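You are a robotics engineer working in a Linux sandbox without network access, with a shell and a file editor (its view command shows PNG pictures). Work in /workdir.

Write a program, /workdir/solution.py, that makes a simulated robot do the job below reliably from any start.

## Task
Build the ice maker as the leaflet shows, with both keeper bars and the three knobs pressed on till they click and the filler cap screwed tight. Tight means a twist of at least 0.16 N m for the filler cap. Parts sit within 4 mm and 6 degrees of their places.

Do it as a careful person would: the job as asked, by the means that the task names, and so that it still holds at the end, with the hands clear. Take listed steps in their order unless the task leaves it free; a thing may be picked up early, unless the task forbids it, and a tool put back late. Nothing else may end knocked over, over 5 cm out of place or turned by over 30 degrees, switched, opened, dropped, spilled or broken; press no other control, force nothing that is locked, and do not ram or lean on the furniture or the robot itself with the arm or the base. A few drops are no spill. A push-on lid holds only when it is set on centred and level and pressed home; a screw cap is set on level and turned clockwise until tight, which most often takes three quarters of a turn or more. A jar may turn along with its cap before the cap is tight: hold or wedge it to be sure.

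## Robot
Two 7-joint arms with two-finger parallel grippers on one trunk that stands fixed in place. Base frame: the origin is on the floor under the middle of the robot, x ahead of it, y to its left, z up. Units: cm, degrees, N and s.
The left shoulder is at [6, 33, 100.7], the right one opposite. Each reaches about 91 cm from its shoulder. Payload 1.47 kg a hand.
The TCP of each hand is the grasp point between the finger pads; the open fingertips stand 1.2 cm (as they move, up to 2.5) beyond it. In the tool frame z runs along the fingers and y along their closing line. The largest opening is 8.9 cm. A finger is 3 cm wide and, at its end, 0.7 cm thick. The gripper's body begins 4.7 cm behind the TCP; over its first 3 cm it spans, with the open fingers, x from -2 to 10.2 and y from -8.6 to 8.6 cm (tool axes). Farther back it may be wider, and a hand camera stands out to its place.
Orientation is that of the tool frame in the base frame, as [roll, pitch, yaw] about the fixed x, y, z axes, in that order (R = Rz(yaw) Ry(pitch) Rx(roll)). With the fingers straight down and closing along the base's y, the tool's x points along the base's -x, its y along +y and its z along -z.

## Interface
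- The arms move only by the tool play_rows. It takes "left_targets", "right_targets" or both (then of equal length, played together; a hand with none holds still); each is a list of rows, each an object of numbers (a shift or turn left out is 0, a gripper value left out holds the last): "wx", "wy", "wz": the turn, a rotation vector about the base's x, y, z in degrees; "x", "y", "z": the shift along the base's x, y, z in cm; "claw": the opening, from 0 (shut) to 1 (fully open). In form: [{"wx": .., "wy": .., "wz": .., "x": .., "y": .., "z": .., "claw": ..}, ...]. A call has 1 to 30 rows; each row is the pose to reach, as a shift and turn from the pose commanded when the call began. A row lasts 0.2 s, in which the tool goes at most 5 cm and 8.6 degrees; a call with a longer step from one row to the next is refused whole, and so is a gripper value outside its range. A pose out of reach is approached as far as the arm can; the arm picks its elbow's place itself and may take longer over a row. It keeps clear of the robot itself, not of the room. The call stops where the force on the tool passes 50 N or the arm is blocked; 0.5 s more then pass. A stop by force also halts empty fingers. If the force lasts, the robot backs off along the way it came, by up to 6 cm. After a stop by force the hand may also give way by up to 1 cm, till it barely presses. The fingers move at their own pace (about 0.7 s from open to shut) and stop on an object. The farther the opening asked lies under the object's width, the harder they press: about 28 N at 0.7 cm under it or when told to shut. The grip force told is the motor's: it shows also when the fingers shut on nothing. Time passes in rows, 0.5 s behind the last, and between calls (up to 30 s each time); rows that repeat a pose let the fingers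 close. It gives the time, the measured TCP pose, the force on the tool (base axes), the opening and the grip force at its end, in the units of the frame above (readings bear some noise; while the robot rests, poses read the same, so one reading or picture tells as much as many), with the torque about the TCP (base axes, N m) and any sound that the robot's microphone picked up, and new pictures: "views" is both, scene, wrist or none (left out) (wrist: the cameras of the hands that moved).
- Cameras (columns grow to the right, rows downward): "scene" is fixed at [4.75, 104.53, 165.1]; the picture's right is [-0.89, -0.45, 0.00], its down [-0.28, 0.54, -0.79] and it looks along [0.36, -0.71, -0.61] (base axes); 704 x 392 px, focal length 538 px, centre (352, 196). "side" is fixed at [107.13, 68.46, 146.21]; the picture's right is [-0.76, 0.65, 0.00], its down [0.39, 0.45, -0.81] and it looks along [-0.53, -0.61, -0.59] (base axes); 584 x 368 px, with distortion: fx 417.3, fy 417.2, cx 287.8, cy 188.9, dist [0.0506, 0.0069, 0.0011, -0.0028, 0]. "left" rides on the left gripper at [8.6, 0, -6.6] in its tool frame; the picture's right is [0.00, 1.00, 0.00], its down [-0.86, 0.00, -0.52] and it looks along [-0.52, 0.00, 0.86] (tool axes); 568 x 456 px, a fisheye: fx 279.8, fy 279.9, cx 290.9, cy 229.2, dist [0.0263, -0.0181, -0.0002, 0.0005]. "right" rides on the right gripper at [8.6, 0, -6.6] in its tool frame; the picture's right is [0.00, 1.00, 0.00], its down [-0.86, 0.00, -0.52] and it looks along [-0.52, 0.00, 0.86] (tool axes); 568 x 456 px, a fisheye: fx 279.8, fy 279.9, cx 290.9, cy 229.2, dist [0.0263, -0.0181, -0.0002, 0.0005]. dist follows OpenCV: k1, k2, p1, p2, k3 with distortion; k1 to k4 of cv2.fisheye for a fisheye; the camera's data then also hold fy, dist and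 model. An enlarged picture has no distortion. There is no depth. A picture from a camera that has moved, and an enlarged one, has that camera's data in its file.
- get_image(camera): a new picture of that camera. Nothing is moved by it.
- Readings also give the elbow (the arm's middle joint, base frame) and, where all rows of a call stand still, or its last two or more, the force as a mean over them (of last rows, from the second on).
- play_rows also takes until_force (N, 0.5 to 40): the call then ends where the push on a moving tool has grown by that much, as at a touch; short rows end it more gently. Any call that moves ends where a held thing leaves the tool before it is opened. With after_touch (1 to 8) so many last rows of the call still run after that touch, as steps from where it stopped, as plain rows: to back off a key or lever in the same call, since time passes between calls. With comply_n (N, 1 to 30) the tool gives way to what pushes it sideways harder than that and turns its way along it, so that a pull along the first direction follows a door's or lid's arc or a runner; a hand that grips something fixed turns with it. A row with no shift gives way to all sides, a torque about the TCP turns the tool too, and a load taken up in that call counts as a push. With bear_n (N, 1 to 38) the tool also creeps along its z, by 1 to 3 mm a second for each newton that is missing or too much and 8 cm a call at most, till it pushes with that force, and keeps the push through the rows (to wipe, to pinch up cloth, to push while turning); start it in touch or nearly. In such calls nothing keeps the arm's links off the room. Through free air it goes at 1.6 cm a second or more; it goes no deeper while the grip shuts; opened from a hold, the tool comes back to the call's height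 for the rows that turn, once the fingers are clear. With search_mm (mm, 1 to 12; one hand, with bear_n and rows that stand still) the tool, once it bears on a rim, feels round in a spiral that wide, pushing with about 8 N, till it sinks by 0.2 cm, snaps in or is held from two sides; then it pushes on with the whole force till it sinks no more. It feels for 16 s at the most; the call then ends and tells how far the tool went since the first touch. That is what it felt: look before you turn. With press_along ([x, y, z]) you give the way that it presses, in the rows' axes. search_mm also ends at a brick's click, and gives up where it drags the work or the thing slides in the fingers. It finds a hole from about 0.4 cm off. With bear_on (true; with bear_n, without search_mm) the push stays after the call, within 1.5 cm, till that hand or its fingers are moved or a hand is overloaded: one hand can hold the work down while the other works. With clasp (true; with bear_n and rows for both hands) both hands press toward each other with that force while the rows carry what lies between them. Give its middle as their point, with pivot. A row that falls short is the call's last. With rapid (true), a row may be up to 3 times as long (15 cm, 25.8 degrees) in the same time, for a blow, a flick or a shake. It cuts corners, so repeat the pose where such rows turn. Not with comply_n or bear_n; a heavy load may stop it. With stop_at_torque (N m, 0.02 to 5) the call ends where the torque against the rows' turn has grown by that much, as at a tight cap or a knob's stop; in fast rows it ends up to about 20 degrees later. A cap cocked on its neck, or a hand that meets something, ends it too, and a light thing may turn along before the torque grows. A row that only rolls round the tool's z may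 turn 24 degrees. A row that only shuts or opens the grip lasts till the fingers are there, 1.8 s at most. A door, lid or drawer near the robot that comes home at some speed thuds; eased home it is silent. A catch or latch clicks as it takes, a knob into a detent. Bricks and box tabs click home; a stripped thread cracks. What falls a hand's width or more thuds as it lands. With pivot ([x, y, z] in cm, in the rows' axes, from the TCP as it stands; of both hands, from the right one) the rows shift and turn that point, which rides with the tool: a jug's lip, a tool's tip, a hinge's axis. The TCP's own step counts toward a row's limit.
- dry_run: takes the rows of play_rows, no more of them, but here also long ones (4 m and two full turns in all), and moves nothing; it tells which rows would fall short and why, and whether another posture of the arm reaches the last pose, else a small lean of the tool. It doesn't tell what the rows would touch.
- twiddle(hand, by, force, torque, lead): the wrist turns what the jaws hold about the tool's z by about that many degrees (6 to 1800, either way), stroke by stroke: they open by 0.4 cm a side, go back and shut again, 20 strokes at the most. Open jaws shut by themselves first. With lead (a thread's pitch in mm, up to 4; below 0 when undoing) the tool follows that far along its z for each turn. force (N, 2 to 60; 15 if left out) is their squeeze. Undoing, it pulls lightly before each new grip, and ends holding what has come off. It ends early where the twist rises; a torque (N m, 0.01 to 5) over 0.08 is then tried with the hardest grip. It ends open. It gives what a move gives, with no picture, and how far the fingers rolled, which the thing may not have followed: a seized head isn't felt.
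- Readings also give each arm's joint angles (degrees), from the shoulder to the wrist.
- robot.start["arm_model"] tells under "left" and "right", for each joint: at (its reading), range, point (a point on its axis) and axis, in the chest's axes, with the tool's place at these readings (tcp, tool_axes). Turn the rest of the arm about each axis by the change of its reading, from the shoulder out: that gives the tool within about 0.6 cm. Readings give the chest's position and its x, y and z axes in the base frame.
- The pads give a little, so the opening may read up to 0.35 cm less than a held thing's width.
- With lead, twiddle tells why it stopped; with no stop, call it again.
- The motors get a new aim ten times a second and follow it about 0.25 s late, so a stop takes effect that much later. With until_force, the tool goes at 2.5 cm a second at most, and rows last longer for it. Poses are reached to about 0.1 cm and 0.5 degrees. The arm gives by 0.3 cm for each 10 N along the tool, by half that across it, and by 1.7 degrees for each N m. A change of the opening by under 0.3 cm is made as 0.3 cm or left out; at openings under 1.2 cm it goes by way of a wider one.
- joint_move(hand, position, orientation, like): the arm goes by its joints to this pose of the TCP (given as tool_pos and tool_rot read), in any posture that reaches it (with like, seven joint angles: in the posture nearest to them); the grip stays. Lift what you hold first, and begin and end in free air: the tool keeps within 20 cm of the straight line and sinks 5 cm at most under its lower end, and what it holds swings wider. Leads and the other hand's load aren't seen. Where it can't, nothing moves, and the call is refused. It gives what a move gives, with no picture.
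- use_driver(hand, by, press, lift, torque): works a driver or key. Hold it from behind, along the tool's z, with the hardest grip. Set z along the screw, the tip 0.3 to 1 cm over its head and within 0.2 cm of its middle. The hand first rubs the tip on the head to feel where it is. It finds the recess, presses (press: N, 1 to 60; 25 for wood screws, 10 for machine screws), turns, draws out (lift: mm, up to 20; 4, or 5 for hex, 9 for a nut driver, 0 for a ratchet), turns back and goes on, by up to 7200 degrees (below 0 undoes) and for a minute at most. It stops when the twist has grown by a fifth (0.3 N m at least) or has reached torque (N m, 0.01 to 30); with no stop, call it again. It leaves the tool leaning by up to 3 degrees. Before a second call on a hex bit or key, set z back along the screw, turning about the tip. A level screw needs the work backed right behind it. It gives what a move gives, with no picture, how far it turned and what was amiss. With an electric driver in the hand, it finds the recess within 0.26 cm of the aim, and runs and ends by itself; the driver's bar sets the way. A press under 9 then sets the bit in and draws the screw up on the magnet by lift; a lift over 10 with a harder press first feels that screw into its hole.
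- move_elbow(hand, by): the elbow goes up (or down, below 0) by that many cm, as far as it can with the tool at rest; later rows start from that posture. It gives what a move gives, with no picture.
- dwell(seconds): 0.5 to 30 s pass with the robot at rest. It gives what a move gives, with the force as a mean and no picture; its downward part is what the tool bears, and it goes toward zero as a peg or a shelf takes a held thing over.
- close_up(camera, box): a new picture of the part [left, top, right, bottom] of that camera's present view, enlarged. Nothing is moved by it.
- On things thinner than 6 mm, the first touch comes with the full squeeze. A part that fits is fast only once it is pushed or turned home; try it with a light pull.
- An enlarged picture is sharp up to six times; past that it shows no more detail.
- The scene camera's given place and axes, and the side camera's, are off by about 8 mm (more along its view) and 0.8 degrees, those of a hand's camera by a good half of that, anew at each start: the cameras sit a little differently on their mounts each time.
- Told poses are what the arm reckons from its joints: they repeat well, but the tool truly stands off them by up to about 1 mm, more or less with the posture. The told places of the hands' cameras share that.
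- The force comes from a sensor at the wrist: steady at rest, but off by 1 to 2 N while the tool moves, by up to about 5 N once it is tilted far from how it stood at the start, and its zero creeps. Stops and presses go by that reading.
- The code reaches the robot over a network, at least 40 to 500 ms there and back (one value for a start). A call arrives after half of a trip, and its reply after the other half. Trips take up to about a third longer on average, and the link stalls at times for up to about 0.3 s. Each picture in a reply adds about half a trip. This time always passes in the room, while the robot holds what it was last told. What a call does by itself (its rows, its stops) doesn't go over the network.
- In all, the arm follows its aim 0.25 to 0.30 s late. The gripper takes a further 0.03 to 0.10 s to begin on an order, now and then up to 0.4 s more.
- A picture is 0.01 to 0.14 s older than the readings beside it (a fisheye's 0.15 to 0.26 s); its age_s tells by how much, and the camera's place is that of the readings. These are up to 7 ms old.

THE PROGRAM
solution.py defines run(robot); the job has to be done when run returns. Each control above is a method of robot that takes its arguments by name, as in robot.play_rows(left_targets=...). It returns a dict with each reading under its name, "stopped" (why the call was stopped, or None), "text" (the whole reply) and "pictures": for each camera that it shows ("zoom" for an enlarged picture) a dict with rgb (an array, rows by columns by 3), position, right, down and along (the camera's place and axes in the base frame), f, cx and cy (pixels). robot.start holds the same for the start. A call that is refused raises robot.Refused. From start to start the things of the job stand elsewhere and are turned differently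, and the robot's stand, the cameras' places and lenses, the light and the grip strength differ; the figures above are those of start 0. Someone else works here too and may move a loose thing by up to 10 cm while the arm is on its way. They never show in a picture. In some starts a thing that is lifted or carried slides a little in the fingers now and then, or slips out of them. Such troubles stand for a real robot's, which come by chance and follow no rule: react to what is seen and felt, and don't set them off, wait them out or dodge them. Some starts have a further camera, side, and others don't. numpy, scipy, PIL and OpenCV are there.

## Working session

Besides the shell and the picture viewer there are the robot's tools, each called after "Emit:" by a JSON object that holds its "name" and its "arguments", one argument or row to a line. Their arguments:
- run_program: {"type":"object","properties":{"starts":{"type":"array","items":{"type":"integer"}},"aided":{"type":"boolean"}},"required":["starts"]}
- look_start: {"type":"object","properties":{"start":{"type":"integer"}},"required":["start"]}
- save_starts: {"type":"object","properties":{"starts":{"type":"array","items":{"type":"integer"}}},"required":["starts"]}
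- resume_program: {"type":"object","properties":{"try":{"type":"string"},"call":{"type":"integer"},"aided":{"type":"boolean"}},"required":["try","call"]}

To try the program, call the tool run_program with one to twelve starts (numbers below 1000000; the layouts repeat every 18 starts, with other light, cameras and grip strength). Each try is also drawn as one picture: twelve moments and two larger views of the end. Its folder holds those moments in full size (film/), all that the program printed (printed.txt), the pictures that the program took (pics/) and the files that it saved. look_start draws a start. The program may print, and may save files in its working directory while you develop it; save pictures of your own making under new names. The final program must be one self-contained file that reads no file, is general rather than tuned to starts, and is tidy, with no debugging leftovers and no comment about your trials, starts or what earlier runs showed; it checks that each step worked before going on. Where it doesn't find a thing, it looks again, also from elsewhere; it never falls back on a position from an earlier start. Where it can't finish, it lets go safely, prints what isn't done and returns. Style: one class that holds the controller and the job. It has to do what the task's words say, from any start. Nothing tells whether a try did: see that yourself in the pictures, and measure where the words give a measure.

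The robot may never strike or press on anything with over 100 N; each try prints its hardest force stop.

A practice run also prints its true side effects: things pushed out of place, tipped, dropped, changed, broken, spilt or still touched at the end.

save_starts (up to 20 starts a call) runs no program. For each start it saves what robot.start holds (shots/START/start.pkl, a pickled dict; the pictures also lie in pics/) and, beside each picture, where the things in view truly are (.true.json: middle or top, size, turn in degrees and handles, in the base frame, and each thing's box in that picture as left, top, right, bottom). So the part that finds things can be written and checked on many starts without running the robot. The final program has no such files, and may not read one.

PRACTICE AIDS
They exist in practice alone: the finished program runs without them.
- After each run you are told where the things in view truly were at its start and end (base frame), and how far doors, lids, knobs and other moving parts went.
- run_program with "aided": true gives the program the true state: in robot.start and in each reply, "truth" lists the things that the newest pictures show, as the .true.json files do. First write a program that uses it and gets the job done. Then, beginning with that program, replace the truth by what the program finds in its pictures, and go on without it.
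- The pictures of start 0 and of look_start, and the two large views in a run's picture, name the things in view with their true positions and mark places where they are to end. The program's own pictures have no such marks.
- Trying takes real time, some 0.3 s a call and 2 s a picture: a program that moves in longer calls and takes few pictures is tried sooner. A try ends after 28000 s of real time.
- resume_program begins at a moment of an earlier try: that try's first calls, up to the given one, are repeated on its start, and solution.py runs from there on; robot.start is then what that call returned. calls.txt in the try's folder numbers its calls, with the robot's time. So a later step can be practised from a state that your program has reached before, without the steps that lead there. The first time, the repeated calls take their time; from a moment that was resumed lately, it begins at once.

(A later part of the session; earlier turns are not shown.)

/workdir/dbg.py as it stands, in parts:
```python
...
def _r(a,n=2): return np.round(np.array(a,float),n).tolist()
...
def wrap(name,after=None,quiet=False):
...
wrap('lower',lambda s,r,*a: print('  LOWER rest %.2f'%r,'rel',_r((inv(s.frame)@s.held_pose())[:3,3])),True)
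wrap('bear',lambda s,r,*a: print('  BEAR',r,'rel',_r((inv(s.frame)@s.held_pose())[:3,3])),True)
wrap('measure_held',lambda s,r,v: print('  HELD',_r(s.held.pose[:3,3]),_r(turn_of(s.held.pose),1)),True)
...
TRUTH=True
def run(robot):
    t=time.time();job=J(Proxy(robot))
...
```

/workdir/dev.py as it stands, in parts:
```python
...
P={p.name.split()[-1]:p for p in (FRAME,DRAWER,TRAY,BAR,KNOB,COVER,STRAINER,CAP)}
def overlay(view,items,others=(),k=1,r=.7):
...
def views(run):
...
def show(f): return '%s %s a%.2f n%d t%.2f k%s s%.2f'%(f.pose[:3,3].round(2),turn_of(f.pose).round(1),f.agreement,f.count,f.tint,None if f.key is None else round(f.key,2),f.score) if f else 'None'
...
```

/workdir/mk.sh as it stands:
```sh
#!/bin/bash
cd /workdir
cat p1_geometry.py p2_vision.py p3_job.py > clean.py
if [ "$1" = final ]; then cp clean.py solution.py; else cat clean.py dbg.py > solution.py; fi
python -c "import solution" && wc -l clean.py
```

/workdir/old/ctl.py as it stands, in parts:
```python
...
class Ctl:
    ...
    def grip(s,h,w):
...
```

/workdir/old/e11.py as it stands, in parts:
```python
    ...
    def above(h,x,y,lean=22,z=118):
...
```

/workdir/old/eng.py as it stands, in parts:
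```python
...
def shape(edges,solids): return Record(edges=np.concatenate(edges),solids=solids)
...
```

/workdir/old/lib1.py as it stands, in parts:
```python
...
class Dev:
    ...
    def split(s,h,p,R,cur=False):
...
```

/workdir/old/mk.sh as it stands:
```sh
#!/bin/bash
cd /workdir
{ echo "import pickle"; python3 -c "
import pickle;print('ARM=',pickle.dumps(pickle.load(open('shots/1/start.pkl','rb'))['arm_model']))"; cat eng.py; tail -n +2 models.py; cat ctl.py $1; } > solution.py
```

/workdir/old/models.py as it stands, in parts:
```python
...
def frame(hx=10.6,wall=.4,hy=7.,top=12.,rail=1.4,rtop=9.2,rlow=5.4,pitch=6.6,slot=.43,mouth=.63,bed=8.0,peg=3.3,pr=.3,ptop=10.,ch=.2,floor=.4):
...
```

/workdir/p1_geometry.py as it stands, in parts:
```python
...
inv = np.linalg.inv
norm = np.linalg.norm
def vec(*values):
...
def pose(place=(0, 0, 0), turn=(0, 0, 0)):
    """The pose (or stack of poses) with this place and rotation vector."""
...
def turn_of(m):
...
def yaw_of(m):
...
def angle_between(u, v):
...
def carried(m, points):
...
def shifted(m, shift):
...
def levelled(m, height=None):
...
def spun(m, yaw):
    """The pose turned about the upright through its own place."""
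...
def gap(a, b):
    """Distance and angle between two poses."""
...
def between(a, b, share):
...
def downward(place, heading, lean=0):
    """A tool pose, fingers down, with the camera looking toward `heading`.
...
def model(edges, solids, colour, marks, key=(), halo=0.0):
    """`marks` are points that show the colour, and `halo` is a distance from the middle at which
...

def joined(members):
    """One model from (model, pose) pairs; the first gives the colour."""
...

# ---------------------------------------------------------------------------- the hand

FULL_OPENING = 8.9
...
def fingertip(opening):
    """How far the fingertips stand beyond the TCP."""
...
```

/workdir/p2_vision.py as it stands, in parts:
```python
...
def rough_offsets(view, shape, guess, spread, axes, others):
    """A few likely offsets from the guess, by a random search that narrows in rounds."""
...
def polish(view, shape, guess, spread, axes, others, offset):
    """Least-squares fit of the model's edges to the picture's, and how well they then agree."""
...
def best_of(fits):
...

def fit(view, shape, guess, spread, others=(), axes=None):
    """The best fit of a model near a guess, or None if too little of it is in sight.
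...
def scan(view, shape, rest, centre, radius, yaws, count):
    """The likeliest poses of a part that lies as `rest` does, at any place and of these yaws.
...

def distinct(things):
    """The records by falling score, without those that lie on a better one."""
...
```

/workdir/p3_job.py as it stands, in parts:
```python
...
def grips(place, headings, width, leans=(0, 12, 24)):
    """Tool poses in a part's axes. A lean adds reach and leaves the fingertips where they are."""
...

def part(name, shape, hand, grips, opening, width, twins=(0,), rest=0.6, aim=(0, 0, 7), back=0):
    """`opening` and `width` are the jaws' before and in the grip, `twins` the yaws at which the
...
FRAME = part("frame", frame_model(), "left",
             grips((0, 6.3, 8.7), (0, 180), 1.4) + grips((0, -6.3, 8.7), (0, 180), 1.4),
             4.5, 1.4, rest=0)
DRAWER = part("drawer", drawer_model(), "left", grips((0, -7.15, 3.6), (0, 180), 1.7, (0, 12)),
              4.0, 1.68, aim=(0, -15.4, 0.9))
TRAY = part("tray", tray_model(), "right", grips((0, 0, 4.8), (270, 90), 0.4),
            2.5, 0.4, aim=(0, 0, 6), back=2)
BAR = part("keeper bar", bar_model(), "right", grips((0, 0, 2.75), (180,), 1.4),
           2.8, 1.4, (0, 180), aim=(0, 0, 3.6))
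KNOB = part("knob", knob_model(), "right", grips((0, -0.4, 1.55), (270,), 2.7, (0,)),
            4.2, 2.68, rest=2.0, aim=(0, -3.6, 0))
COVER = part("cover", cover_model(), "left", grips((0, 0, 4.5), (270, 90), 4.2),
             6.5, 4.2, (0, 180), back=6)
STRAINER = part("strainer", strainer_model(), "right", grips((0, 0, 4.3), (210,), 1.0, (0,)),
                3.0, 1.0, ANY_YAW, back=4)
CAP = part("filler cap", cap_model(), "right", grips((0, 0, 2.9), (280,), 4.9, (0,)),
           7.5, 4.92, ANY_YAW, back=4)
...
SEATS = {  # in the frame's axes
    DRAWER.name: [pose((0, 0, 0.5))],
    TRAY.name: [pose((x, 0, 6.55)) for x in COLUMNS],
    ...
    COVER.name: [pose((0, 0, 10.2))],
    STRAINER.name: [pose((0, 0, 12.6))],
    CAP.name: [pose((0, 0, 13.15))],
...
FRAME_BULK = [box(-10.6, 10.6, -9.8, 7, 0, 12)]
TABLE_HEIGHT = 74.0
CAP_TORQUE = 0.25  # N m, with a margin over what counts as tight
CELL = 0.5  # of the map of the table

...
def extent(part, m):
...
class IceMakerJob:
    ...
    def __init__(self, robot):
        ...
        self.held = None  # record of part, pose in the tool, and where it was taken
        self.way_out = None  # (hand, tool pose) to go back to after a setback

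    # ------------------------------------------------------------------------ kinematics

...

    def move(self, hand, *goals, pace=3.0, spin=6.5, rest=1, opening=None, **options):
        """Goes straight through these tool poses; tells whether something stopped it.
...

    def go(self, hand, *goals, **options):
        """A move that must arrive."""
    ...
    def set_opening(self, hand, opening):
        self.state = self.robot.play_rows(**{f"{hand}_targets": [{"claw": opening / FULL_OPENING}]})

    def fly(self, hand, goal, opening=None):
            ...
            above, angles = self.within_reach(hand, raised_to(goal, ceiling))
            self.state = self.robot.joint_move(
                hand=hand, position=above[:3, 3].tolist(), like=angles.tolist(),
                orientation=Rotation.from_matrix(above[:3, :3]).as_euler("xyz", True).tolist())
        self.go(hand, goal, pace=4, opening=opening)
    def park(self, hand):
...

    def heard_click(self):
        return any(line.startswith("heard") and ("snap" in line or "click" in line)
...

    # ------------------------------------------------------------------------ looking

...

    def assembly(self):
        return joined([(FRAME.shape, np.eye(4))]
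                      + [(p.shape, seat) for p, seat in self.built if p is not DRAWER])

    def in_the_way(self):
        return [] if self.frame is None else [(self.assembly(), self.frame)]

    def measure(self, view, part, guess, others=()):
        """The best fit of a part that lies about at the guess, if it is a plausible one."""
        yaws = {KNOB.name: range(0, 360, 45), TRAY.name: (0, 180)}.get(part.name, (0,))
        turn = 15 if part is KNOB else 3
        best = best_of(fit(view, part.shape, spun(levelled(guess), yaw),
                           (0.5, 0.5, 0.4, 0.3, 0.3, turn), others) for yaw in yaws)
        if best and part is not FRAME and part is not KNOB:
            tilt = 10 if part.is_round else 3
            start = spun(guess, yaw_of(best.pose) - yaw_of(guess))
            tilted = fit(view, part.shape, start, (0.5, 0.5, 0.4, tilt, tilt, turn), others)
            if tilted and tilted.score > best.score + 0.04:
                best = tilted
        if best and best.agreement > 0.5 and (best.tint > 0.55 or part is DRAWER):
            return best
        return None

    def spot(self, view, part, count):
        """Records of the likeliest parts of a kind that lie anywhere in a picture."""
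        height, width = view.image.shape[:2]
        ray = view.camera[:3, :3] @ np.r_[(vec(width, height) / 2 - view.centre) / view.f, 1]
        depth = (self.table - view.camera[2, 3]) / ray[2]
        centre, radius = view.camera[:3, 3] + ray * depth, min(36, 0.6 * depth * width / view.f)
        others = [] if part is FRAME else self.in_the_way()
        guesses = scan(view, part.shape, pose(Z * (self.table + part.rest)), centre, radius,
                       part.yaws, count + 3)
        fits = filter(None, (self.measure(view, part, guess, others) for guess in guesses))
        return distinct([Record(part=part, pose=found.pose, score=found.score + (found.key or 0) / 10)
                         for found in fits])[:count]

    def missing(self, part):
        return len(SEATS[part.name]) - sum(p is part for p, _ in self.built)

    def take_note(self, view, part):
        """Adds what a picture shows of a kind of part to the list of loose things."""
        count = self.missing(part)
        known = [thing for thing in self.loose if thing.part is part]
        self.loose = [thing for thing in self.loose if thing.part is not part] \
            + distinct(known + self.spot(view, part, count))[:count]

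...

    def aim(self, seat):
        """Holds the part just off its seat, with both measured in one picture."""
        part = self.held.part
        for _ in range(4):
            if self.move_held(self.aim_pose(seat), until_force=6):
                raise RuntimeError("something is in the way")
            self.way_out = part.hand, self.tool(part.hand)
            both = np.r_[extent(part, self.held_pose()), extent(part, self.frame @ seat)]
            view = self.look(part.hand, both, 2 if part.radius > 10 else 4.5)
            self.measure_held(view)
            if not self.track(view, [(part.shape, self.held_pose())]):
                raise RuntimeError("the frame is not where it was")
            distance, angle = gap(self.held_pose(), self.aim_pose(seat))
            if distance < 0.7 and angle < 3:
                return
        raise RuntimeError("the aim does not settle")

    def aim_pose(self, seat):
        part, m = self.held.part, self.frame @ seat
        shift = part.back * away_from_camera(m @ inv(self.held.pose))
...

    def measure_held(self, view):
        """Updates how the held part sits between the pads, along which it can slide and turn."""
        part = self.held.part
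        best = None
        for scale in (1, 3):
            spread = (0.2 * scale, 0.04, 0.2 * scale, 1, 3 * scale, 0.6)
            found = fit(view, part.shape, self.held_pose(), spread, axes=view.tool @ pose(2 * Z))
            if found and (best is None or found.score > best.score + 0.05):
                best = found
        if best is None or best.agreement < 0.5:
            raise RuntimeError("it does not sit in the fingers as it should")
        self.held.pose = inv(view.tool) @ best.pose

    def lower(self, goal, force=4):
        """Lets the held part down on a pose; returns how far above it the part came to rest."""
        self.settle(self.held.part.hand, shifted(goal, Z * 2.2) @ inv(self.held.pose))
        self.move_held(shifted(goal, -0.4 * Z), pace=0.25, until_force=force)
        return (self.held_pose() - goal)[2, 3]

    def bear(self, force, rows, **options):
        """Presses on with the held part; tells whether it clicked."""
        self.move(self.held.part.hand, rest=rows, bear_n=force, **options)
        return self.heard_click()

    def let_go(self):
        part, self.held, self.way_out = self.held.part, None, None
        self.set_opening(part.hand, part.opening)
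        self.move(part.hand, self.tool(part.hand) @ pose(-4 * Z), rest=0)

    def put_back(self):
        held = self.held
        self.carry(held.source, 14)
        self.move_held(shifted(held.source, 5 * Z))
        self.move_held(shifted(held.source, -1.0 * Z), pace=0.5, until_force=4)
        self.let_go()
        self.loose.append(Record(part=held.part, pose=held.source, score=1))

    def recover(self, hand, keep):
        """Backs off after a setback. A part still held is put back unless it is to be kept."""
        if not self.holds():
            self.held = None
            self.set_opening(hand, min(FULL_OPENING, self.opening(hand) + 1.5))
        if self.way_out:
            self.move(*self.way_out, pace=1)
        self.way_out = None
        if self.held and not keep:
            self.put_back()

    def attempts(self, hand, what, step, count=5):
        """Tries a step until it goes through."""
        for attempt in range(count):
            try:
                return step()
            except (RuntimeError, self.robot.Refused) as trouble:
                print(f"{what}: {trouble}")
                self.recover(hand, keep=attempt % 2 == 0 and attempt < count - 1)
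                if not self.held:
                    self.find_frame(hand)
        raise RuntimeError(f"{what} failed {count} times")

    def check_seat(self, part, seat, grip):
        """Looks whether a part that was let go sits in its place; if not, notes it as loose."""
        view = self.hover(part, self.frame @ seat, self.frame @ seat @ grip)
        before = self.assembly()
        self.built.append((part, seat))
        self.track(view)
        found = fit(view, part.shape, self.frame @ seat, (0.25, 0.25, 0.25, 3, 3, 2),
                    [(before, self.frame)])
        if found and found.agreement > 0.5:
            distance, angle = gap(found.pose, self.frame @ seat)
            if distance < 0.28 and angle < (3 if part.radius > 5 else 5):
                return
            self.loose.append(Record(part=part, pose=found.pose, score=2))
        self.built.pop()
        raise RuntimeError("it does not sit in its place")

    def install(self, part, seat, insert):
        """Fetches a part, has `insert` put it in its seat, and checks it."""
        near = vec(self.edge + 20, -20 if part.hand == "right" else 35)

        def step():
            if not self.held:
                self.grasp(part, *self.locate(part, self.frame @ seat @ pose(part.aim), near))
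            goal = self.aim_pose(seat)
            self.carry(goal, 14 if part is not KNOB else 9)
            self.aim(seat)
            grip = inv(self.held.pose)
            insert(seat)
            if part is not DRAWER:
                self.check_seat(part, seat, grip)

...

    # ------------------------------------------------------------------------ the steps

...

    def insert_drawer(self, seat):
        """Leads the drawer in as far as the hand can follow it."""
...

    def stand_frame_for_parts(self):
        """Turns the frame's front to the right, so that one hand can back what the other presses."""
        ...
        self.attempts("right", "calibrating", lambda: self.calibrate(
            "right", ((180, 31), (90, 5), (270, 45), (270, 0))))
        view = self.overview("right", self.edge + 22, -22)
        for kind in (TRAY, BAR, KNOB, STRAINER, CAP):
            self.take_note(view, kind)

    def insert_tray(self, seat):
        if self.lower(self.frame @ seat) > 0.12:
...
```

```bash
cd /workdir && tail -42 runs/010_start1/printed.txt | cut -c1-260; echo ------; tail -32 runs/011_start1/printed.txt | cut -c1-300
```

```text
slide left [47.02, 20.97, 82.99] [-179.9, 20.0, 89.7] F [0.4, 10.2, 0.2] T [0.16, -0.01, -0.12] w 4.0 1.2 t 365.2 
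slide right [46.76, 2.68, 90.85] [179.9, 0.8, 89.6] F [-0.7, 0.5, -0.5] T [-0.08, -0.11, 0.0] w 4.2 0.1 t 366.7 
FIT asm [46.752 11.204 74.256] [-0.27  0.03 -0.3 ] moved [ 0.002 -0.014  0.007] [-0.11 -0.03  0.03] good 0.70 of 642
FIT knob [46.621  2.632 82.632] [ 0.6   0.03 -0.59] moved [-0.09   0.039  0.085] [ 0.87 -0.01 -0.29] good 0.82 of 56
knob rel [-0.09038588 -8.61188485  8.33521489]
slide right [46.74, 2.72, 98.85] [-179.9, 0.9, 89.6] F [-0.4, 0.5, -0.3] T [-0.07, -0.06, 0.01] w 4.2 0.1 t 369.3 
swing [-19. -35.  39. 140.  23.  71.   7.] [-17.3, -34.8, 37.8, 139.9, 22.1, 70.1, 7.6] right [35.81, -17.46, 97.65] [-179.7, -0.1, -0.1] F [-0.6, 0.1, -1.0] T [-0.04, -0.1, -0.01] w 4.2 0.1 t 371.4 
grip right [35.83, -17.44, 97.66] [-179.8, 0.0, 0.0] F [-0.7, 0.4, -0.5] T [-0.06, -0.11, 0.0] w 4.2 0.1 t 372.4 
slide right [35.81, -17.41, 82.75] [179.7, 0.1, 0.1] F [-0.5, 0.6, -0.5] T [-0.08, -0.09, 0.0] w 4.2 0.0 t 374.3 
FIT knob [ 36.335 -17.402  76.316] [  0.    -0.   -90.06] moved [ 0.135 -0.002  0.166] [-0.   -0.   -0.06] good 0.81 of 106
slide right [35.85, -17.32, 77.86] [179.9, -0.3, 0.1] F [-0.1, 0.2, -0.4] T [-0.05, -0.02, -0.01] w 4.2 0.1 t 377.6 
grip right [35.87, -17.33, 77.87] [-180.0, -0.3, 0.0] F [-0.4, 0.3, -0.5] T [-0.05, -0.05, -0.01] w 2.68 27.6 t 378.9 
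slide right [35.86, -17.37, 84.82] [180.0, -0.3, 0.0] F [-0.2, 0.5, -0.6] T [-0.09, -0.03, 0.0] w 2.68 27.8 t 380.4 
slide right [40.07, -1.89, 84.2] [-179.9, 0.3, 89.6] F [-0.5, 0.4, -0.6] T [-0.05, -0.08, -0.02] w 2.68 27.1 t 384.0 
FIT heldknob [40.069 -1.469 82.652] [-0.63  0.1  -0.47] moved [-0.073 -0.026  0.01 ] [-0.03 -0.   -0.01] good 0.94 of 52
held [ 4.29525848e-01 -1.13248758e-03  1.54605047e+00] [127.04136985 127.18940825   0.36194175]
FIT asm [46.704 11.28  74.175] [ 0.41  0.05 -0.4 ] moved [-0.035  0.009 -0.031] [ 0.13  0.2  -0.09] good 0.71 of 631
slide left [40.82, 20.92, 83.24] [-179.8, 19.9, 89.6] F [-0.1, -0.1, 0.2] T [0.02, -0.01, 0.0] w 3.96 0.0 t 386.8 
backstop left [40.86, 20.4, 83.23] [-179.7, 20.0, 89.6] F [-0.4, 0.2, -0.1] T [-0.03, -0.05, 0.02] w 3.96 0.1 t 388.4 ["stopped in row 5 (left hand): the force on the tool changed by as much as was asked; the commanded pose now lies on the row's line, as far a
FIT asm [46.728 10.864 74.093] [ 0.61  0.12 -0.23] moved [-0.01   0.023 -0.012] [0.16 0.12 0.  ] good 0.64 of 676
slide right [40.12, -0.31, 83.76] [-179.8, -0.9, 90.0] F [-0.2, 0.2, 0.0] T [-0.03, -0.04, -0.01] w 2.68 28.4 t 390.8 
slide right [40.03, 0.85, 83.86] [-179.8, -0.9, 90.0] F [-0.5, 0.2, -0.4] T [-0.06, -0.09, -0.02] w 2.68 27.7 t 393.3 ["stopped in row 9 (right hand): the force on the tool changed by as much as was asked; the commanded pose now lies on the row's line, as far 
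knob rel [-6.68330798 -9.49926223  8.31551257]
bear12 right [40.31, 1.26, 83.87] [-179.7, -0.5, 89.7] F [-2.5, -12.5, 6.8] T [-0.07, -0.04, 0.01] w 2.68 28.3 t 395.9 
knob rel [-6.40529899 -9.09880529  8.31870397]
 left [40.95, 20.82, 83.26] [179.8, 19.4, 89.8] F [-0.2, 9.1, 0.6] T [0.17, -0.1, -0.01] w 3.96 0.0 t 395.9 
bear20 right [40.37, 1.56, 83.91] [-179.6, -0.1, 89.4] F [-2.4, -19.8, 10.0] T [-0.15, -0.07, 0.02] w 2.68 27.9 t 398.4 
knob rel [-6.34702357 -8.80890917  8.35269801]
 left [41.0, 21.06, 83.26] [179.9, 19.2, 89.9] F [0.1, 15.0, 1.0] T [0.26, -0.07, -0.09] w 3.96 0.6 t 398.4 
bear28 right [40.43, 3.26, 83.88] [-179.7, 0.5, 89.4] F [-3.6, -25.0, 12.3] T [-0.41, -0.08, 0.22] w 2.68 27.5 t 400.9 ['heard: snap']
knob rel [-6.2911504  -7.12536785  8.30038969]
 left [41.08, 21.33, 83.26] [179.9, 19.0, 89.9] F [0.4, 21.3, 1.5] T [0.37, -0.06, -0.18] w 4.0 0.6 t 400.9 ['heard: snap']
grip right [40.53, 3.46, 83.66] [-179.9, 0.1, 89.4] F [1.7, -18.3, 4.0] T [-0.21, -0.08, 0.1] w 4.2 0.1 t 402.2 
slide left [40.98, 21.16, 83.28] [179.9, 19.1, 89.8] F [0.3, 20.9, 3.8] T [0.28, -0.02, -0.24] w 4.04 1.5 t 403.4 
slide right [40.1, 3.55, 90.8] [179.9, -0.9, 89.9] F [-0.3, 0.6, -0.5] T [-0.09, -0.04, -0.02] w 4.2 0.0 t 404.9 
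FIT asm [46.662 10.863 74.291] [ 0.35  0.19 -0.28] moved [-0.009 -0.029  0.009] [-0.13  0.1  -0.12] good 0.49 of 541
FIT knob [39.965  2.349 82.595] [ 0.52  0.19 -0.37] moved [-0.082  0.153  0.084] [ 0.17 -0.   -0.09] good 0.94 of 47
knob rel [-6.68296295 -8.49668879  8.33309574]
slide right [40.11, 3.5, 98.82] [179.9, -0.8, 89.9] F [-0.6, 0.5, -0.7] T [-0.09, -0.1, -0.02] w 4.2 0.1 t 407.3 
TRUTH [('twist knob', [53.1, 1.6, 82.4], 0.0, 90), ('twist knob', [46.5, 1.6, 82.4], 0.0, 90), ('twist knob', [39.9, 1.8, 82.4], 0.0, 90)]
TRUTH [('ice maker frame', [46.6, 10.4, 80.0], 0.0, 0)]
F [[1.0, 0.0049, 0.0033, 46.6622], [-0.0049, 1.0, -0.0061, 10.8634], [-0.0034, 0.0061, 1.0, 74.291], [0.0, 0.0, 0.0, 1.0]]
------
slide right [46.62, 10.51, 93.01] [179.3, 0.0, 100.1] F [-0.2, 0.4, -0.2] T [-0.06, -0.05, -0.01] w 4.92 27.5 t 490.5 
slide right [46.57, 10.44, 90.64] [179.4, -0.2, 100.4] F [-0.3, 0.2, 0.8] T [-0.04, 0.21, -0.04] w 4.92 28.1 t 493.4 ["stopped in row 11 (right hand): the force on the tool changed by as much as was asked; the commanded pose now lies on the row's line, as far along as the tool got"]
cap rel [-0.05999092 -0.02457475  3.61847662]
TRUTH [('filler cap', [46.6, 10.4, 89.4], -69.0, 0)]
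MARK [[1.0, 0.0017, -0.0041, 46.6646], [-0.0017, 1.0, 0.0008, 10.4485], [0.0041, -0.0008, 1.0, 84.2485], [0.0, 0.0, 0.0, 1.0]]
turn 9.7 right [46.66, 10.48, 90.59] [179.3, -0.5, 52.3] F [-0.6, -1.4, 8.3] T [-0.03, 0.24, -0.03] w 4.92 27.4 t 496.1 
cap rel [0.02625765 0.0137988  3.56813834]
turn 54.1 right [46.75, 10.54, 90.53] [179.3, -0.7, 4.6] F [-2.2, -4.1, 10.3] T [0.14, 0.04, -0.02] w 4.92 27.6 t 498.4 
cap rel [0.10934076 0.067614   3.50784966]
turn 98.4 right [46.75, 10.49, 90.48] [179.5, -0.6, -43.3] F [-0.5, -1.2, 9.0] T [-0.07, -0.11, 0.02] w 4.92 27.5 t 500.7 
cap rel [0.09345207 0.02782643 3.45781347]
turn 142.8 right [46.7, 10.45, 90.44] [179.6, -0.1, -91.4] F [-2.9, -2.6, 9.7] T [-0.13, 0.05, 0.02] w 4.92 27.5 t 503.2 
cap rel [0.04261279 0.02005158 3.41807831]
turn 176.6 right [46.69, 10.5, 90.35] [179.4, 0.3, -139.5] F [-2.0, -1.6, 8.4] T [-0.15, 0.0, 0.04] w 4.92 27.2 t 505.5 
cap rel [0.05869934 0.08807784 3.32832416]
TRUTH [('filler cap', [46.7, 10.5, 89.1], 52.0, 0)]
TRUTH [('ice maker cover', [46.7, 10.5, 86.2], 0.0, 0)]
twiddle right [46.63, 10.62, 90.28] [-179.7, 1.1, -67.4] F [-0.2, 0.1, -0.4] T [-0.02, -0.03, 0.0] w 7.32 0.0 t 544.9 ['fingers rolled: 291.0', 'strokes: 4', 'stopped: the twist at the wrist rose to the torque asked for']
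rce: [-0.25, -0.05, -0.31]
right_torque: [-0.02, -0.03, 0.0]
right_gripper_width: 7.32
right_grasp_force: 0.0
right_joint angles: [54.3, 27.1, -9.3, 91.8, 5.9, 60.8, 110.6]
right_elbow: [17.2, -18.89, 124.4]
chest position: [0.01, 0.0, 100.7]
chest axes: [[1.0, 0.0, 0.0], [0.0, 1.0, 0.0], [0.0, 0.0, 1.0]]
fingers rolled: 291.0
strokes: 4
stopped: the twist at the wrist rose to the torque asked for
TRUTH [('filler cap', [46.6, 10.6, 88.7], 65.0, 0)]
TRUTH [('ice maker cover', [46.6, 10.6, 86.2], -46.0, 0)]
TRUTH [('ice maker frame', [46.6, 10.6, 80.0], -47.0, 0)]
```

```bash
cd /workdir && cp p3_job.py old/p3_015.py && python - <<'E'
s=open('p1_geometry.py').read()
a=s.index('def joined');b=s.index('# ---------------------------------------------------------------------------- the hand')
s=s[:a]+'''def joined(members, fillers=()):
    """One model from (model, pose) pairs; the first gives the colour, and fillers only hide."""
    edges = [np.c_[carried(m, member.edges[:, :3]), member.edges[:, 3:6] @ m[:3, :3].T,
                   member.edges[:, 6]] for member, m in members]
    solids = []
    for member, m in [*members, *fillers]:
        for solid in member.solids:
            normals = solid[:, :3] @ m[:3, :3].T
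            solids.append(np.c_[normals, solid[:, 3] + normals @ m[:3, 3]])
    first, m = members[0]
    return model(edges, solids, first.colour, [carried(m, first.marks)])


'''+s[b:]
open('p1_geometry.py','w').write(s)

s=open('p2_vision.py').read()
a=s.index('def distinct')
s=s[:a]+'''def distinct(things, apart):
    """The records by falling score, without those that lie this near to a better one."""
    kept = []
    for thing in sorted(things, key=lambda t: -t.score):
        if all(norm((thing.pose - other.pose)[:2, 3]) > apart for other in kept):
            kept.append(thing)
    return kept


'''
open('p2_vision.py','w').write(s)

s=open('p3_job.py').read()
def rep(a,b,n=1):
    global s
    assert s.count(a)>=1,a
    s=s.replace(a,b)
def block(start,end,new):
    global s
    a=s.index(start);b=s.index(end,a);s=s[:a]+new+s[b:]
block('def part(','ANY_YAW','''def part(name, shape, hand, grips, opening, width, twins=(0,), base=0, aim=(0, 0, 7), back=0):
    """`opening` and `width` are the jaws' before and in the grip, `twins` the yaws at which the
    part is the same, `base` its origin's height over what it lies on. It is aimed from `aim` off
    its seat, and `back` farther from the camera, so that both show."""
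    places = shape.edges[:, :3]
    size = np.ptp(places, axis=0)
    is_round, is_long = len(twins) > 2, size.max() > 10
    step = 360 if is_round else 3 if is_long else 15
    return Record(name=name, shape=shape, hand=hand, grips=grips, opening=opening, width=width,
                  twins=twins, base=base, aim=vec(*aim), back=back, is_round=is_round,
                  is_long=is_long, apart=max(2.5, 0.8 * size[:2].min()),
                  yaws=range(0, 360 // len(twins), step))


''')
rep("4.5, 1.4, rest=0)","4.5, 1.4)")
rep("rest=2.0, aim","base=1.39, aim")
rep("STRAINER.name: [pose((0, 0, 12.6))]","STRAINER.name: [pose((0, 0, 12.68))]")
rep("TABLE_HEIGHT = 74.0\n","TABLE_HEIGHT = 74.0\nBOARD = 0.8  # thickness of the boards that the parts come on\n")
rep("        self.way_out = None  # (hand, tool pose) to go back to after a setback\n","        self.way_out = None  # (hand, tool pose) to go back to after a setback\n        self.clicks = 0\n")
block('    def move(self','    def go(self','''    def command(self, control, **arguments):
        """Has the robot act, keeps its readings and counts the clicks that it hears."""
        self.state = getattr(self.robot, control)(**arguments)
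        self.clicks += any(line.startswith("heard") and ("snap" in line or "click" in line)
                           for line in self.state["text"].splitlines())

    def move(self, hand, *goals, pace=3.0, spin=6.5, rest=1, opening=None, **options):
        """Goes straight through these tool poses; tells whether something stopped it.

        `pace` and `spin` are the longest shift and turn of a row; `rest` rows stand at the end.
        """
        path, last = [], self.tool(hand)
        for goal in goals:
            distance, angle = gap(last, goal)
            n = int(max(distance / pace, angle / spin)) + 1
            path += [between(last, goal, k / n) for k in range(1, n + 1)]
            last = goal
        path += [last] * rest
        while path:
            start, rows = self.tool(hand), []
            while path and len(rows) < 30 and gap(start, path[0])[1] < 170:
                m = path.pop(0)
                step = np.r_[m[:3, 3] - start[:3, 3], turn_of(m @ inv(start))]
                rows.append(dict(zip(("x", "y", "z", "wx", "wy", "wz"), step.tolist())))
            if opening is not None:
                rows[0]["claw"] = opening / FULL_OPENING
            self.command("play_rows", **{f"{hand}_targets": rows}, **options)
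            if self.state["stopped"]:
                return True
            distance, angle = gap(self.tool(hand), m)
            if (distance > 2 or angle > 5) and not options:
                raise RuntimeError("the arm fell short")
        return False

''')
rep('''        self.state = self.robot.play_rows(**{f"{hand}_targets": [{"claw": opening / FULL_OPENING}]})''','''        self.command("play_rows", **{f"{hand}_targets": [{"claw": opening / FULL_OPENING}]})''')
rep('''            self.state = self.robot.joint_move(
                hand=hand, position=above[:3, 3].tolist(), like=angles.tolist(),
                orientation=Rotation.from_matrix(above[:3, :3]).as_euler("xyz", True).tolist())''','''            orientation = Rotation.from_matrix(above[:3, :3]).as_euler("xyz", True)
            self.command("joint_move", hand=hand, position=above[:3, 3].tolist(),
                         orientation=orientation.tolist(), like=angles.tolist())''')
block('    def heard_click','    # ------------------------------------------------------------------------ looking','')
block('    def assembly','    def in_the_way','''    def assembly(self):
        """A model of what is built. Parts with play in their seats only hide the others."""
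        firm = [(p.shape, seat) for p, seat in self.built if p is BAR or p is COVER]
        slack = [(p.shape, seat) for p, seat in self.built if p in (TRAY, KNOB, STRAINER, CAP)]
        return joined([(FRAME.shape, np.eye(4)), *firm], slack)

''')
block('    def measure(self','    def missing','''    def measure(self, view, part, guess, others=()):
        """The best fit of a part that lies about at the guess, if it is a plausible one.

        It is taken to lie level, on the table or a board, unless another pose fits clearly better.
        """
        yaws = {KNOB.name: range(0, 360, 45), TRAY.name: (0, 180)}.get(part.name, (0,))
        turn, tilt = 15 if part is KNOB else 3, 3 if part.is_long else 10
        level = best_of(fit(view, part.shape, spun(levelled(guess), yaw),
                            (0.5, 0.5, 0.4, 0.2, 0.2, turn), others) for yaw in yaws)
        if level is None or part is FRAME:
            best = level
        else:
            height = self.table + part.base + BOARD * (level.pose[2, 3] - part.base
                                                       > self.table + BOARD / 2)
            flat = fit(view, part.shape, levelled(level.pose, height),
                       (0.3, 0.3, 0.02, 0.1, 0.1, turn / 3), others)
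            tilted = fit(view, part.shape, spun(guess, yaw_of(level.pose) - yaw_of(guess)),
                         (0.5, 0.5, 0.4, tilt, tilt, turn), others)
            best = favoured(flat, level, tilted)
        if best and best.agreement > 0.5 and (best.tint > 0.55 or part is DRAWER):
            return best
        return None

    def spot(self, view, part, count):
        """Records of the likeliest parts of a kind that lie anywhere in a picture."""
        height, width = view.image.shape[:2]
        ray = view.camera[:3, :3] @ np.r_[(vec(width, height) / 2 - view.centre) / view.f, 1]
        depth = (self.table - view.camera[2, 3]) / ray[2]
        centre, radius = view.camera[:3, 3] + ray * depth, min(36, 0.6 * depth * width / view.f)
        others = [] if part is FRAME else self.in_the_way()
        rest = pose(Z * (self.table + part.base + 0.6 * (part is not FRAME)))
        guesses = scan(view, part.shape, rest, centre, radius, part.yaws, count + 3)
        fits = filter(None, (self.measure(view, part, guess, others) for guess in guesses))
        return distinct([Record(part=part, pose=found.pose, score=found.score + (found.key or 0) / 10)
                         for found in fits], part.apart)[:count]

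''')
rep("distinct(known + self.spot(view, part, count))[:count]","distinct(known + self.spot(view, part, count), part.apart)[:count]")
block('    def aim(self','    def aim_pose','''    def aim(self, seat):
        """Holds the part just off its seat, with both measured in one picture."""
        part = self.held.part
        for _ in range(4):
            if self.move_held(self.aim_pose(seat), until_force=6):
                raise RuntimeError("something is in the way")
            self.way_out = part.hand, self.tool(part.hand)
            both = np.r_[extent(part, self.held_pose()), extent(part, self.frame @ seat)]
            view = self.look(part.hand, both, 2 if part.is_long else 4.5)
            self.measure_held(view)
            hides_frame = part is DRAWER
            if not hides_frame and not self.track(view, [(part.shape, self.held_pose())]):
                raise RuntimeError("the frame is not where it was")
            distance, angle = gap(self.held_pose(), self.aim_pose(seat))
            if distance < 0.7 and angle < 3:
                return
        raise RuntimeError("the aim does not settle")

''')
block('    def measure_held','    def put_back','''    def measure_held(self, view):
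        """Updates how the held part sits between the pads, along which it can slide and turn."""
        best = favoured(*(fit(view, self.held.part.shape, self.held_pose(),
                              (slide, 0.04, slide, 0.5, turn, 0.4), axes=view.tool @ pose(2 * Z))
                          for slide, turn in ((0.05, 1), (0.25, 3), (0.7, 10))))
        if best is None or best.agreement < 0.5:
            raise RuntimeError("it does not sit in the fingers as it should")
        self.held.pose = inv(view.tool) @ best.pose

    def lower(self, goal, force=4):
        """Lets the held part down on a pose; returns how far above it the part came to rest."""
        self.settle(self.held.part.hand, shifted(goal, Z * 2.2) @ inv(self.held.pose))
        self.move_held(shifted(goal, -0.4 * Z), pace=0.25, until_force=force)
        return (self.held_pose() - goal)[2, 3]

    def let_go(self, retreat=5 * Z):
        part, self.held, self.way_out = self.held.part, None, None
        self.set_opening(part.hand, part.opening)
        self.move(part.hand, shifted(self.tool(part.hand), retreat))

    def press_home(self, hand, direction, way):
        """Presses with the shut fingers on a part that is `way` ahead; tells whether it clicked."""
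        start, before = self.tool(hand), self.clicks
        self.way_out = hand, start
        self.set_opening(hand, 0)
        for force in PRESS_FORCES:
            self.move(hand, shifted(start, (way + 0.15 * force) * direction), pace=0.25,
                      until_force=force)
            self.move(hand, start, pace=0.5, until_force=40)
            if self.clicks > before:
                break
        self.way_out = None
        return self.clicks > before

''')
block('    def recover','    def check_seat','''    def recover(self, hand, keep):
        """Backs off after a setback. A part still held is put back unless it is to be kept."""
        if not self.holds():
            self.held = None
            self.set_opening(hand, min(FULL_OPENING, self.opening(hand) + 1.5))
        way_out, self.way_out = self.way_out, None
        if way_out:
            self.move(*way_out, pace=1)
        if self.held and not keep:
            self.put_back()

    def attempts(self, hand, what, step, count=6):
        """Tries a step until it goes through."""
        for attempt in range(count):
            try:
                if attempt:
                    self.recover(hand, keep=attempt % 2)
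                    if not self.held:
                        self.find_frame(hand)
                return step()
            except (RuntimeError, self.robot.Refused) as trouble:
                print(f"{what}: {trouble}")
        raise RuntimeError(f"{what} failed {count} times")

''')
block('    def check_seat','    # ------------------------------------------------------------------------ the steps','''    def check_seat(self, part, seat, grip):
        """Looks whether a part that was let go sits in its place; if not, notes it as loose."""
        view = self.hover(part, self.frame @ seat, self.frame @ seat @ grip)
        self.track(view, [(part.shape, self.frame @ seat)])
        found = favoured(*(fit(view, part.shape, self.frame @ seat, (shift,) * 3 + (turn,) * 3,
                               self.in_the_way()) for shift, turn in ((0.12, 1), (0.5, 4))))
        if found and found.agreement > 0.5:
            distance, angle = gap(found.pose, self.frame @ seat)
            if distance < 0.33 and angle < (3 if part.is_long else 5):
                return
            self.loose.append(Record(part=part, pose=found.pose, score=2))
        raise RuntimeError("it does not sit in its place")

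    def install(self, part, seat, insert):
        """Fetches a part and has `insert` put it in its seat and check it."""
        near = vec(self.edge + 20, -20 if part.hand == "right" else 35)

        def step():
            if not self.held:
                self.grasp(part, *self.locate(part, self.frame @ seat @ pose(part.aim), near))
            goal = self.aim_pose(seat)
            if gap(self.held_pose(), goal)[0] > 6:
                self.carry(goal, 9 if part in (KNOB, DRAWER) else 14)
            self.aim(seat)
            insert(seat, inv(self.held.pose))

        self.attempts(part.hand, part.name, step)
        self.built.append((part, seat))

''')
block('    def insert_drawer','    def stand_frame_for_parts','''    def insert_drawer(self, seat, _):
        """Leads the drawer in as far as the hand can follow it, then pushes it home."""
        self.settle("left", self.frame @ seat @ pose((0, -14.4, 0.25)) @ inv(self.held.pose))
        self.move_held(self.frame @ seat @ pose((0, -9.5, 0.25)), pace=0.5, until_force=5)
        self.move_held(self.frame @ seat @ pose((0, -9.5, -0.3)), pace=0.2, until_force=3)
        self.let_go()
        self.push_drawer_home("left")

    def push_drawer_home(self, hand):
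        """Pushes with the open fingers beside the handle until the drawer is seen to be home."""
        def pusher(depth):
            return self.frame @ downward((0, -8.7 - depth, 3.3), 270, 35)

        for _ in range(5):
            self.fly(hand, shifted(pusher(9), 13 * Z), FULL_OPENING)
            view = self.look(hand, np.r_[extent(FRAME, self.frame),
                                         extent(DRAWER, self.frame @ pose(-10 * Y))], 1)
            if not self.track(view, spread=1.2):
                self.find_frame(hand)
                continue
            guesses = [self.frame @ pose((0, -depth, 0.5 - depth / 30), X * depth / 5)
                       for depth in range(0, 15, 2)]
            fits = [fit(view, DRAWER.shape, m, (0.15, 0.7, 0.1, 1, 0.3, 1.5), self.in_the_way(), m)
                    for m in guesses]
            found = max(filter(None, fits), key=lambda f: f.score + (f.key or 0), default=None)
            if not found or found.agreement < 0.5:
                break
            depth = -(inv(self.frame) @ found.pose)[1, 3]
            if depth < 0.25:
                return
            if depth > 12.6:
                self.loose.append(Record(part=DRAWER, pose=found.pose, score=2))
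                break
            self.go(hand, shifted(pusher(depth + 2), 5 * Z))
            self.way_out = hand, self.tool(hand)
            self.go(hand, pusher(depth + 2), until_force=5)
            self.move(hand, pusher(-0.6), pace=0.4, rest=3, until_force=6)
            self.way_out = None
            self.go(hand, pusher(2.5), shifted(pusher(3), 6 * Z))
        raise RuntimeError("it is not in the frame")

''')
rep('''            "right", ((180, 31), (90, 5), (270, 45), (270, 0))))
''','''            "right", ((180, 31), (90, 5), (270, 45), (270, 0))))
        self.attempts("right", DRAWER.name, lambda: self.push_drawer_home("right"), 2)
''')
block('    def insert_tray','def run(robot)','''    def insert_resting(self, seat, grip):
        """Sets down a part that only lies in its seat, feeling for the seat if it rests high."""
        part = self.held.part
        if self.lower(self.frame @ seat) > 0.3:
            self.move(part.hand, rest=6, bear_n=8, search_mm=3, press_along=[0, 0, -1])
            if (self.held_pose() - self.frame @ seat)[2, 3] > 0.4:
                raise RuntimeError("it rests too high")
        self.let_go()
        self.check_seat(part, seat, grip)

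    def insert_bar(self, seat, grip):
        before = self.clicks
        if self.lower(self.frame @ seat) > 0.45:
            raise RuntimeError("the holes missed the pegs")
        self.let_go(Z * (1.8 + fingertip(0) - grip[2, 3]))
        if not self.press_home("right", -Z, 0.7) and self.clicks == before:
            self.loose.append(Record(part=BAR, pose=self.frame @ seat, score=2))
            raise RuntimeError("no click")

    def insert_knob(self, seat, grip):
        """Sets a knob on its shaft and presses it home while the left hand backs the frame."""
        inward = self.frame[:3, 1]
        brace = self.frame @ downward((0.9 * seat[0, 3], 9.3, 9.2), 270, -20)
        self.fly("left", shifted(brace, 2.5 * inward), 4)
        self.move("left", brace, pace=0.5, until_force=3)
        try:
            self.settle("right", self.frame @ seat @ pose(-2.2 * Y) @ grip)
            self.move_held(self.frame @ seat @ pose(0.5 * Y), pace=0.25, until_force=7)
            if (inv(self.frame @ seat) @ self.held_pose())[1, 3] < -1.1:
                raise RuntimeError("the bore missed the shaft")
            self.let_go((grip[1, 3] + 3.1) * -inward)
            self.press_home("right", inward, 0.8)
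        finally:
            self.move("left", shifted(brace, 3 * inward))
        self.check_seat(KNOB, seat, grip)

    def insert_cap(self, seat, grip):
        """Sets the cap on and turns it down in strokes, pressing so that the frame stays."""
        if self.lower(self.frame @ seat) > 1.1:
            raise RuntimeError("it rests too high")
        start = self.tool("right")
        for _ in range(8):
            tool = self.tool("right")
            stopped = self.move("right", spun(tool, -116), spin=4, rest=0, bear_n=10,
                                stop_at_torque=CAP_TORQUE)
            if stopped:
                break
            self.set_opening("right", 6.5)
            back = pose(self.tool("right")[:3, 3] - start[:3, 3]) @ start
            self.go("right", back, spin=20)
            self.settle("right", back)
            self.set_opening("right", 0)
        else:
            raise RuntimeError("it does not get tight")
        self.let_go()
        self.check_seat(CAP, seat, grip)

    def build(self):
        self.survey()
        self.stand_frame_for_drawer()
        self.install(DRAWER, SEATS[DRAWER.name][0], self.insert_drawer)
        self.stand_frame_for_parts()
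        for kind, insert in ((TRAY, self.insert_resting), (BAR, self.insert_bar),
                             (KNOB, self.insert_knob), (COVER, self.insert_resting),
                             (STRAINER, self.insert_resting), (CAP, self.insert_cap)):
            self.park("left" if kind.hand == "right" else "right")
            for seat in SEATS[kind.name]:
                self.install(kind, seat, insert)

    def run(self):
        def lay_down():
            if self.held:
                self.recover(self.held.part.hand, keep=False)

        for stage in (self.build, lay_down, lambda: self.park("right"), lambda: self.park("left")):
            try:
                stage()
            except (RuntimeError, self.robot.Refused) as trouble:
                print(f"Stopped: {trouble}")
        undone = [kind.name for kind in (DRAWER, TRAY, BAR, KNOB, COVER, STRAINER, CAP)
                  if self.missing(kind)]
        print("Not done: " + ", ".join(undone) if undone else "The ice maker is built.")


''')
rep("CAP_TORQUE = 0.25","PRESS_FORCES = (32, 40)\nCAP_TORQUE = 0.25")
open('p3_job.py','w').write(s)
s=open('p2_vision.py').read()
rep('''def fit(view''','''def favoured(*fits):
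    """The first of the fits, unless a later one is clearly better."""
    best = None
    for found in filter(None, fits):
        if best is None or found.score > best.score + 0.05:
            best = found
    return best


def fit(view''')
open('p2_vision.py','w').write(s)
s=open('dbg.py').read()
rep("wrap('bear',lambda s,r,*a: print('  BEAR',r,'rel',_r((inv(s.frame)@s.held_pose())[:3,3])),True)","wrap('press_home',lambda s,r,*a: print('  PRESS',r),True)")
open('dbg.py','w').write(s)
E
grep -n "part.radius\|\.rest\b\|p in (" p3_job.py; ./mk.sh
```

```text
272:        slack = [(p.shape, seat) for p, seat in self.built if p in (TRAY, KNOB, STRAINER, CAP)]
1490 clean.py
```

```bash
cd /workdir && python - <<'E'
s=open('p3_job.py').read()
s=s.replace('''        self.let_go(Z * (1.8 + fingertip(0) - grip[2, 3]))
        if not self.press_home("right", -Z, 0.7) and''','''        self.let_go(1.8 * Z)
        if not self.press_home("right", -Z, 1) and''').replace("def insert_bar(self, seat, grip)","def insert_bar(self, seat, _)")
s=s.replace("self.move(hand, start, pace=0.5, until_force=40)","self.move(hand, start, pace=0.7)")
open('p3_job.py','w').write(s)
E
cat > t2.py <<'E'
exec(open('ref.py').read())
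V={n:remount(v) for n,v in views('015').items()}
class R: start={}
j=IceMakerJob(R);j.table=74.01
def tr(v,k): return [(t['centre'],t['yaw'],t['tilt']) for t in v.truth if t['name'].endswith(k)]
t=time.time()
for n,k,g in ((9,'drawer',pose((40.8,43.8,74.5),Z*98)),(26,'tray',pose((59.4,-9.2,74.6),Z*-90)),(32,'tray',pose((59.3,-26.9,74.9),Z*-90)),(35,'bar',pose((46.6,-18.1,74.9),Z*90)),(41,'bar',pose((42.5,-18,74.8),Z*90))):
    print(n,k,show(j.measure(V[n],P[k],g)),round(time.time()-t,1))
for n in (14,27,30,33,36,39,42):
    v=V[n];p=P[v.held[0].split()[-1]];h=v.held[1]
    if p is TRAY: h=inv(p.grips[0]) if np.trace((inv(p.grips[0])@inv(h))[:3,:3])>2 else inv(p.grips[1])
    j.held=Record(part=p,pose=h);j.tool=lambda hand:v.tool
    j.built=[(P[a.split()[-1]],s) for a,s in v.built];j.frame=v.frame
    j.measure_held(v);m=v.tool@j.held.pose
    f=fit(v,j.assembly(),j.frame,(.5,.5,.04,.1,.1,2),[(p.shape,m)])
    print(n,p.name,(j.held.pose-h)[:3,3].round(2),turn_of(j.held.pose@inv(h)).round(1),'tilt %.1f'%angle_between(m[:3,2],Z),'| frame',show(f),tr(v,'frame'))
for n in (28,31,34):
    v=V[n];b=[(P[a.split()[-1]],s) for a,s in v.built];j.built=b;j.frame=v.frame;seat=SEATS['tray'][len(b)-1]
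    f=fit(v,j.assembly(),j.frame,(.5,.5,.04,.1,.1,2),[(TRAY.shape,j.frame@seat)]);print(n,show(f),tr(v,'frame'))
for n in (17,18,19):
    v=V[n];j.built=[];j.frame=v.frame;j.track(v,spread=1.2)
    guesses = [j.frame @ pose((0, -depth, 0.5 - depth / 30), X * depth / 5) for depth in range(0, 15, 2)]
    fits = [fit(v, DRAWER.shape, m, (0.15, 0.7, 0.1, 1, 0.3, 1.5), j.in_the_way(), m) for m in guesses]
    for f in sorted(filter(None,fits),key=lambda f:-f.score-(f.key or 0))[:2]: print(n,(inv(j.frame)@f.pose)[:3,3].round(2),show(f))
E
python t2.py
```

```text
9 drawer [40.75 43.54 74.86] [ 0.   1.1 98.2] a0.81 n625 t1.00 k0.15 s1.09 0.3
26 tray [59.31 -9.21 74.81] [  0.   -0.  -90.1] a0.92 n402 t0.94 k1.0 s1.18 0.7
32 tray [ 59.32 -26.78  74.82] [  0.    0.  -90.1] a0.91 n402 t0.99 k1.0 s1.18 1.0
35 bar [ 46.64 -18.01  74.82] [-0.1 -0.1 89.9] a1.00 n270 t1.00 k1.0 s1.26 1.2
41 bar [ 42.63 -18.03  74.81] [-0.1 -0.1 90.2] a1.00 n272 t1.00 k1.0 s1.26 1.4
14 drawer [ 0.04 -0.    0.11] [-0.9  0.5  0.1] tilt 0.9 | frame [54.66  8.2  74.09] [ -0.1   0.1 -89.4] a0.99 n92 t1.00 kNone s1.16 [([54.9, 8.8, 80.0], -90.0, 0)]
27 tray [-0.03  0.01  0.1 ] [-0.  -0.4  0.2] tilt 0.3 | frame [43.65 12.04 74.01] [ 0.1 -0.   0. ] a0.88 n421 t1.00 kNone s1.15 [([43.6, 12.0, 80.0], 0.0, 0)]
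30 tray [-0.01  0.02  0.06] [-0.1 -0.   0.1] tilt 0.6 | frame [43.67 12.33 74.01] [ 0.1 -0.   0.7] a0.93 n466 t0.85 kNone s1.16 [([43.6, 12.3, 80.0], 1.0, 0)]
33 tray [ 0.12 -0.02  0.03] [0.4 1.1 0.3] tilt 1.2 | frame [43.54 12.72 74.03] [0.  0.  0.8] a0.96 n326 t0.62 kNone s1.12 [([43.5, 12.7, 80.0], 1.0, 0)]
36 keeper bar [-0.12 -0.01  0.28] [-0.  -1.4  0.1] tilt 1.6 | frame [43.59 12.75 74.02] [0.  0.  1.6] a0.91 n399 t0.47 kNone s1.03 [([43.6, 12.8, 80.0], 2.0, 0)]
39 keeper bar [-0.05  0.02  0.04] [-0.  -0.5  0.2] tilt 0.3 | frame [43.78 12.95 74.01] [-0.   0.   1.5] a0.76 n390 t0.53 kNone s0.90 [([43.8, 13.0, 80.0], 2.0, 0)]
42 keeper bar [-0.08 -0.01  0.23] [-0.1 -1.4  0.1] tilt 1.4 | frame [43.81 13.11 74.17] [ 0.  -0.2  1.9] a0.62 n394 t0.53 kNone s0.67 [([43.8, 13.0, 80.0], 2.0, 0)]
28 [43.67 12.33 74.02] [ 0.  -0.   0.7] a0.95 n435 t1.00 kNone s1.23 [([43.6, 12.3, 80.0], 1.0, 0)]
31 [43.54 12.68 74.01] [ 0.  -0.   0.8] a0.92 n430 t0.86 kNone s1.16 [([43.5, 12.7, 80.0], 1.0, 0)]
34 [43.63 12.74 74.03] [-0.1 -0.   1.6] a0.91 n359 t0.50 kNone s1.03 [([43.6, 12.8, 80.0], 2.0, 0)]
17 [  0.27 -11.06   0.29] [45.59  8.02 74.3 ] [  1.9  -2.5 -88.2] a0.88 n493 t1.00 k1.0 s1.11
17 [  0.27 -11.06   0.29] [45.59  8.02 74.3 ] [  1.9  -2.5 -88.2] a0.89 n493 t1.00 k1.0 s1.03
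18 [ 0.02 -0.01  0.55] [57.09  8.41 74.56] [ -0.3   0.2 -89.4] a0.79 n367 t1.00 k0.92 s1.06
18 [ 0.04 -0.38  0.61] [56.72  8.38 74.62] [ -0.   -0.2 -89.5] a0.58 n505 t1.00 k0.6 s0.82
19 [ 0.03 -0.02  0.56] [57.48  8.42 74.57] [ -0.3   0.2 -89.6] a0.78 n367 t1.00 k0.9 s1.06
19 [ 0.04 -0.33  0.6 ] [57.17  8.41 74.61] [ -0.3   0.4 -89.5] a0.76 n389 t1.00 k0.12 s0.99
```

```bash
cd /workdir && cat > t2.py <<'E'
exec(open('ref.py').read())
V={n:remount(v) for n,v in views('015').items()}
for n in (9,11,13):
  v=V[n];g=pose((40.8,43.8,74.81),Z*98);ax=pose(g[:3,3]);sp=vec(.3,.3,.02,.1,.1,1)
  for o in rough_offsets(v,DRAWER.shape,g,sp,ax,()): print(n,o.round(2),show(polish(v,DRAWER.shape,g,sp,ax,(),o)))
  g=pose((40.62,43.53,74.81),Z*97.8);print('true',show(polish(v,DRAWER.shape,g,sp,pose(g[:3,3]),(),np.zeros(6))))
f=polish(V[9],DRAWER.shape,g,sp,pose(g[:3,3]),(),np.zeros(6))
im=overlay(V[9],[(DRAWER.shape,f.pose)],k=4,r=1.5);cv2.imwrite('v/a.png',im[800:1900,1500:2200])
E
python t2.py
```

```text
9 [-0.05 -0.22  0.01  0.01 -0.   -0.03] [40.73 43.55 74.87] [ 0.1  0.3 97.8] a0.65 n626 t1.00 k0.39 s0.86
true [40.64 43.56 74.8 ] [-0.1  0.  97.8] a0.85 n630 t1.00 k1.0 s1.13
11 [-0.07 -0.27 -0.   -0.01  0.02  0.14] [40.65 43.53 74.8 ] [-0.1  0.  97.8] a0.84 n641 t1.00 k0.96 s1.11
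true [40.64 43.53 74.8 ] [-0.1  0.  97.8] a0.83 n641 t1.00 k0.96 s1.11
13 [-0.07 -0.22  0.    0.   -0.02 -0.24] [40.64 43.58 74.82] [-0.   0.1 97.7] a0.81 n637 t1.00 k1.0 s1.09
true [40.64 43.53 74.82] [-0.   0.1 97.7] a0.80 n636 t1.00 k0.96 s1.08
```

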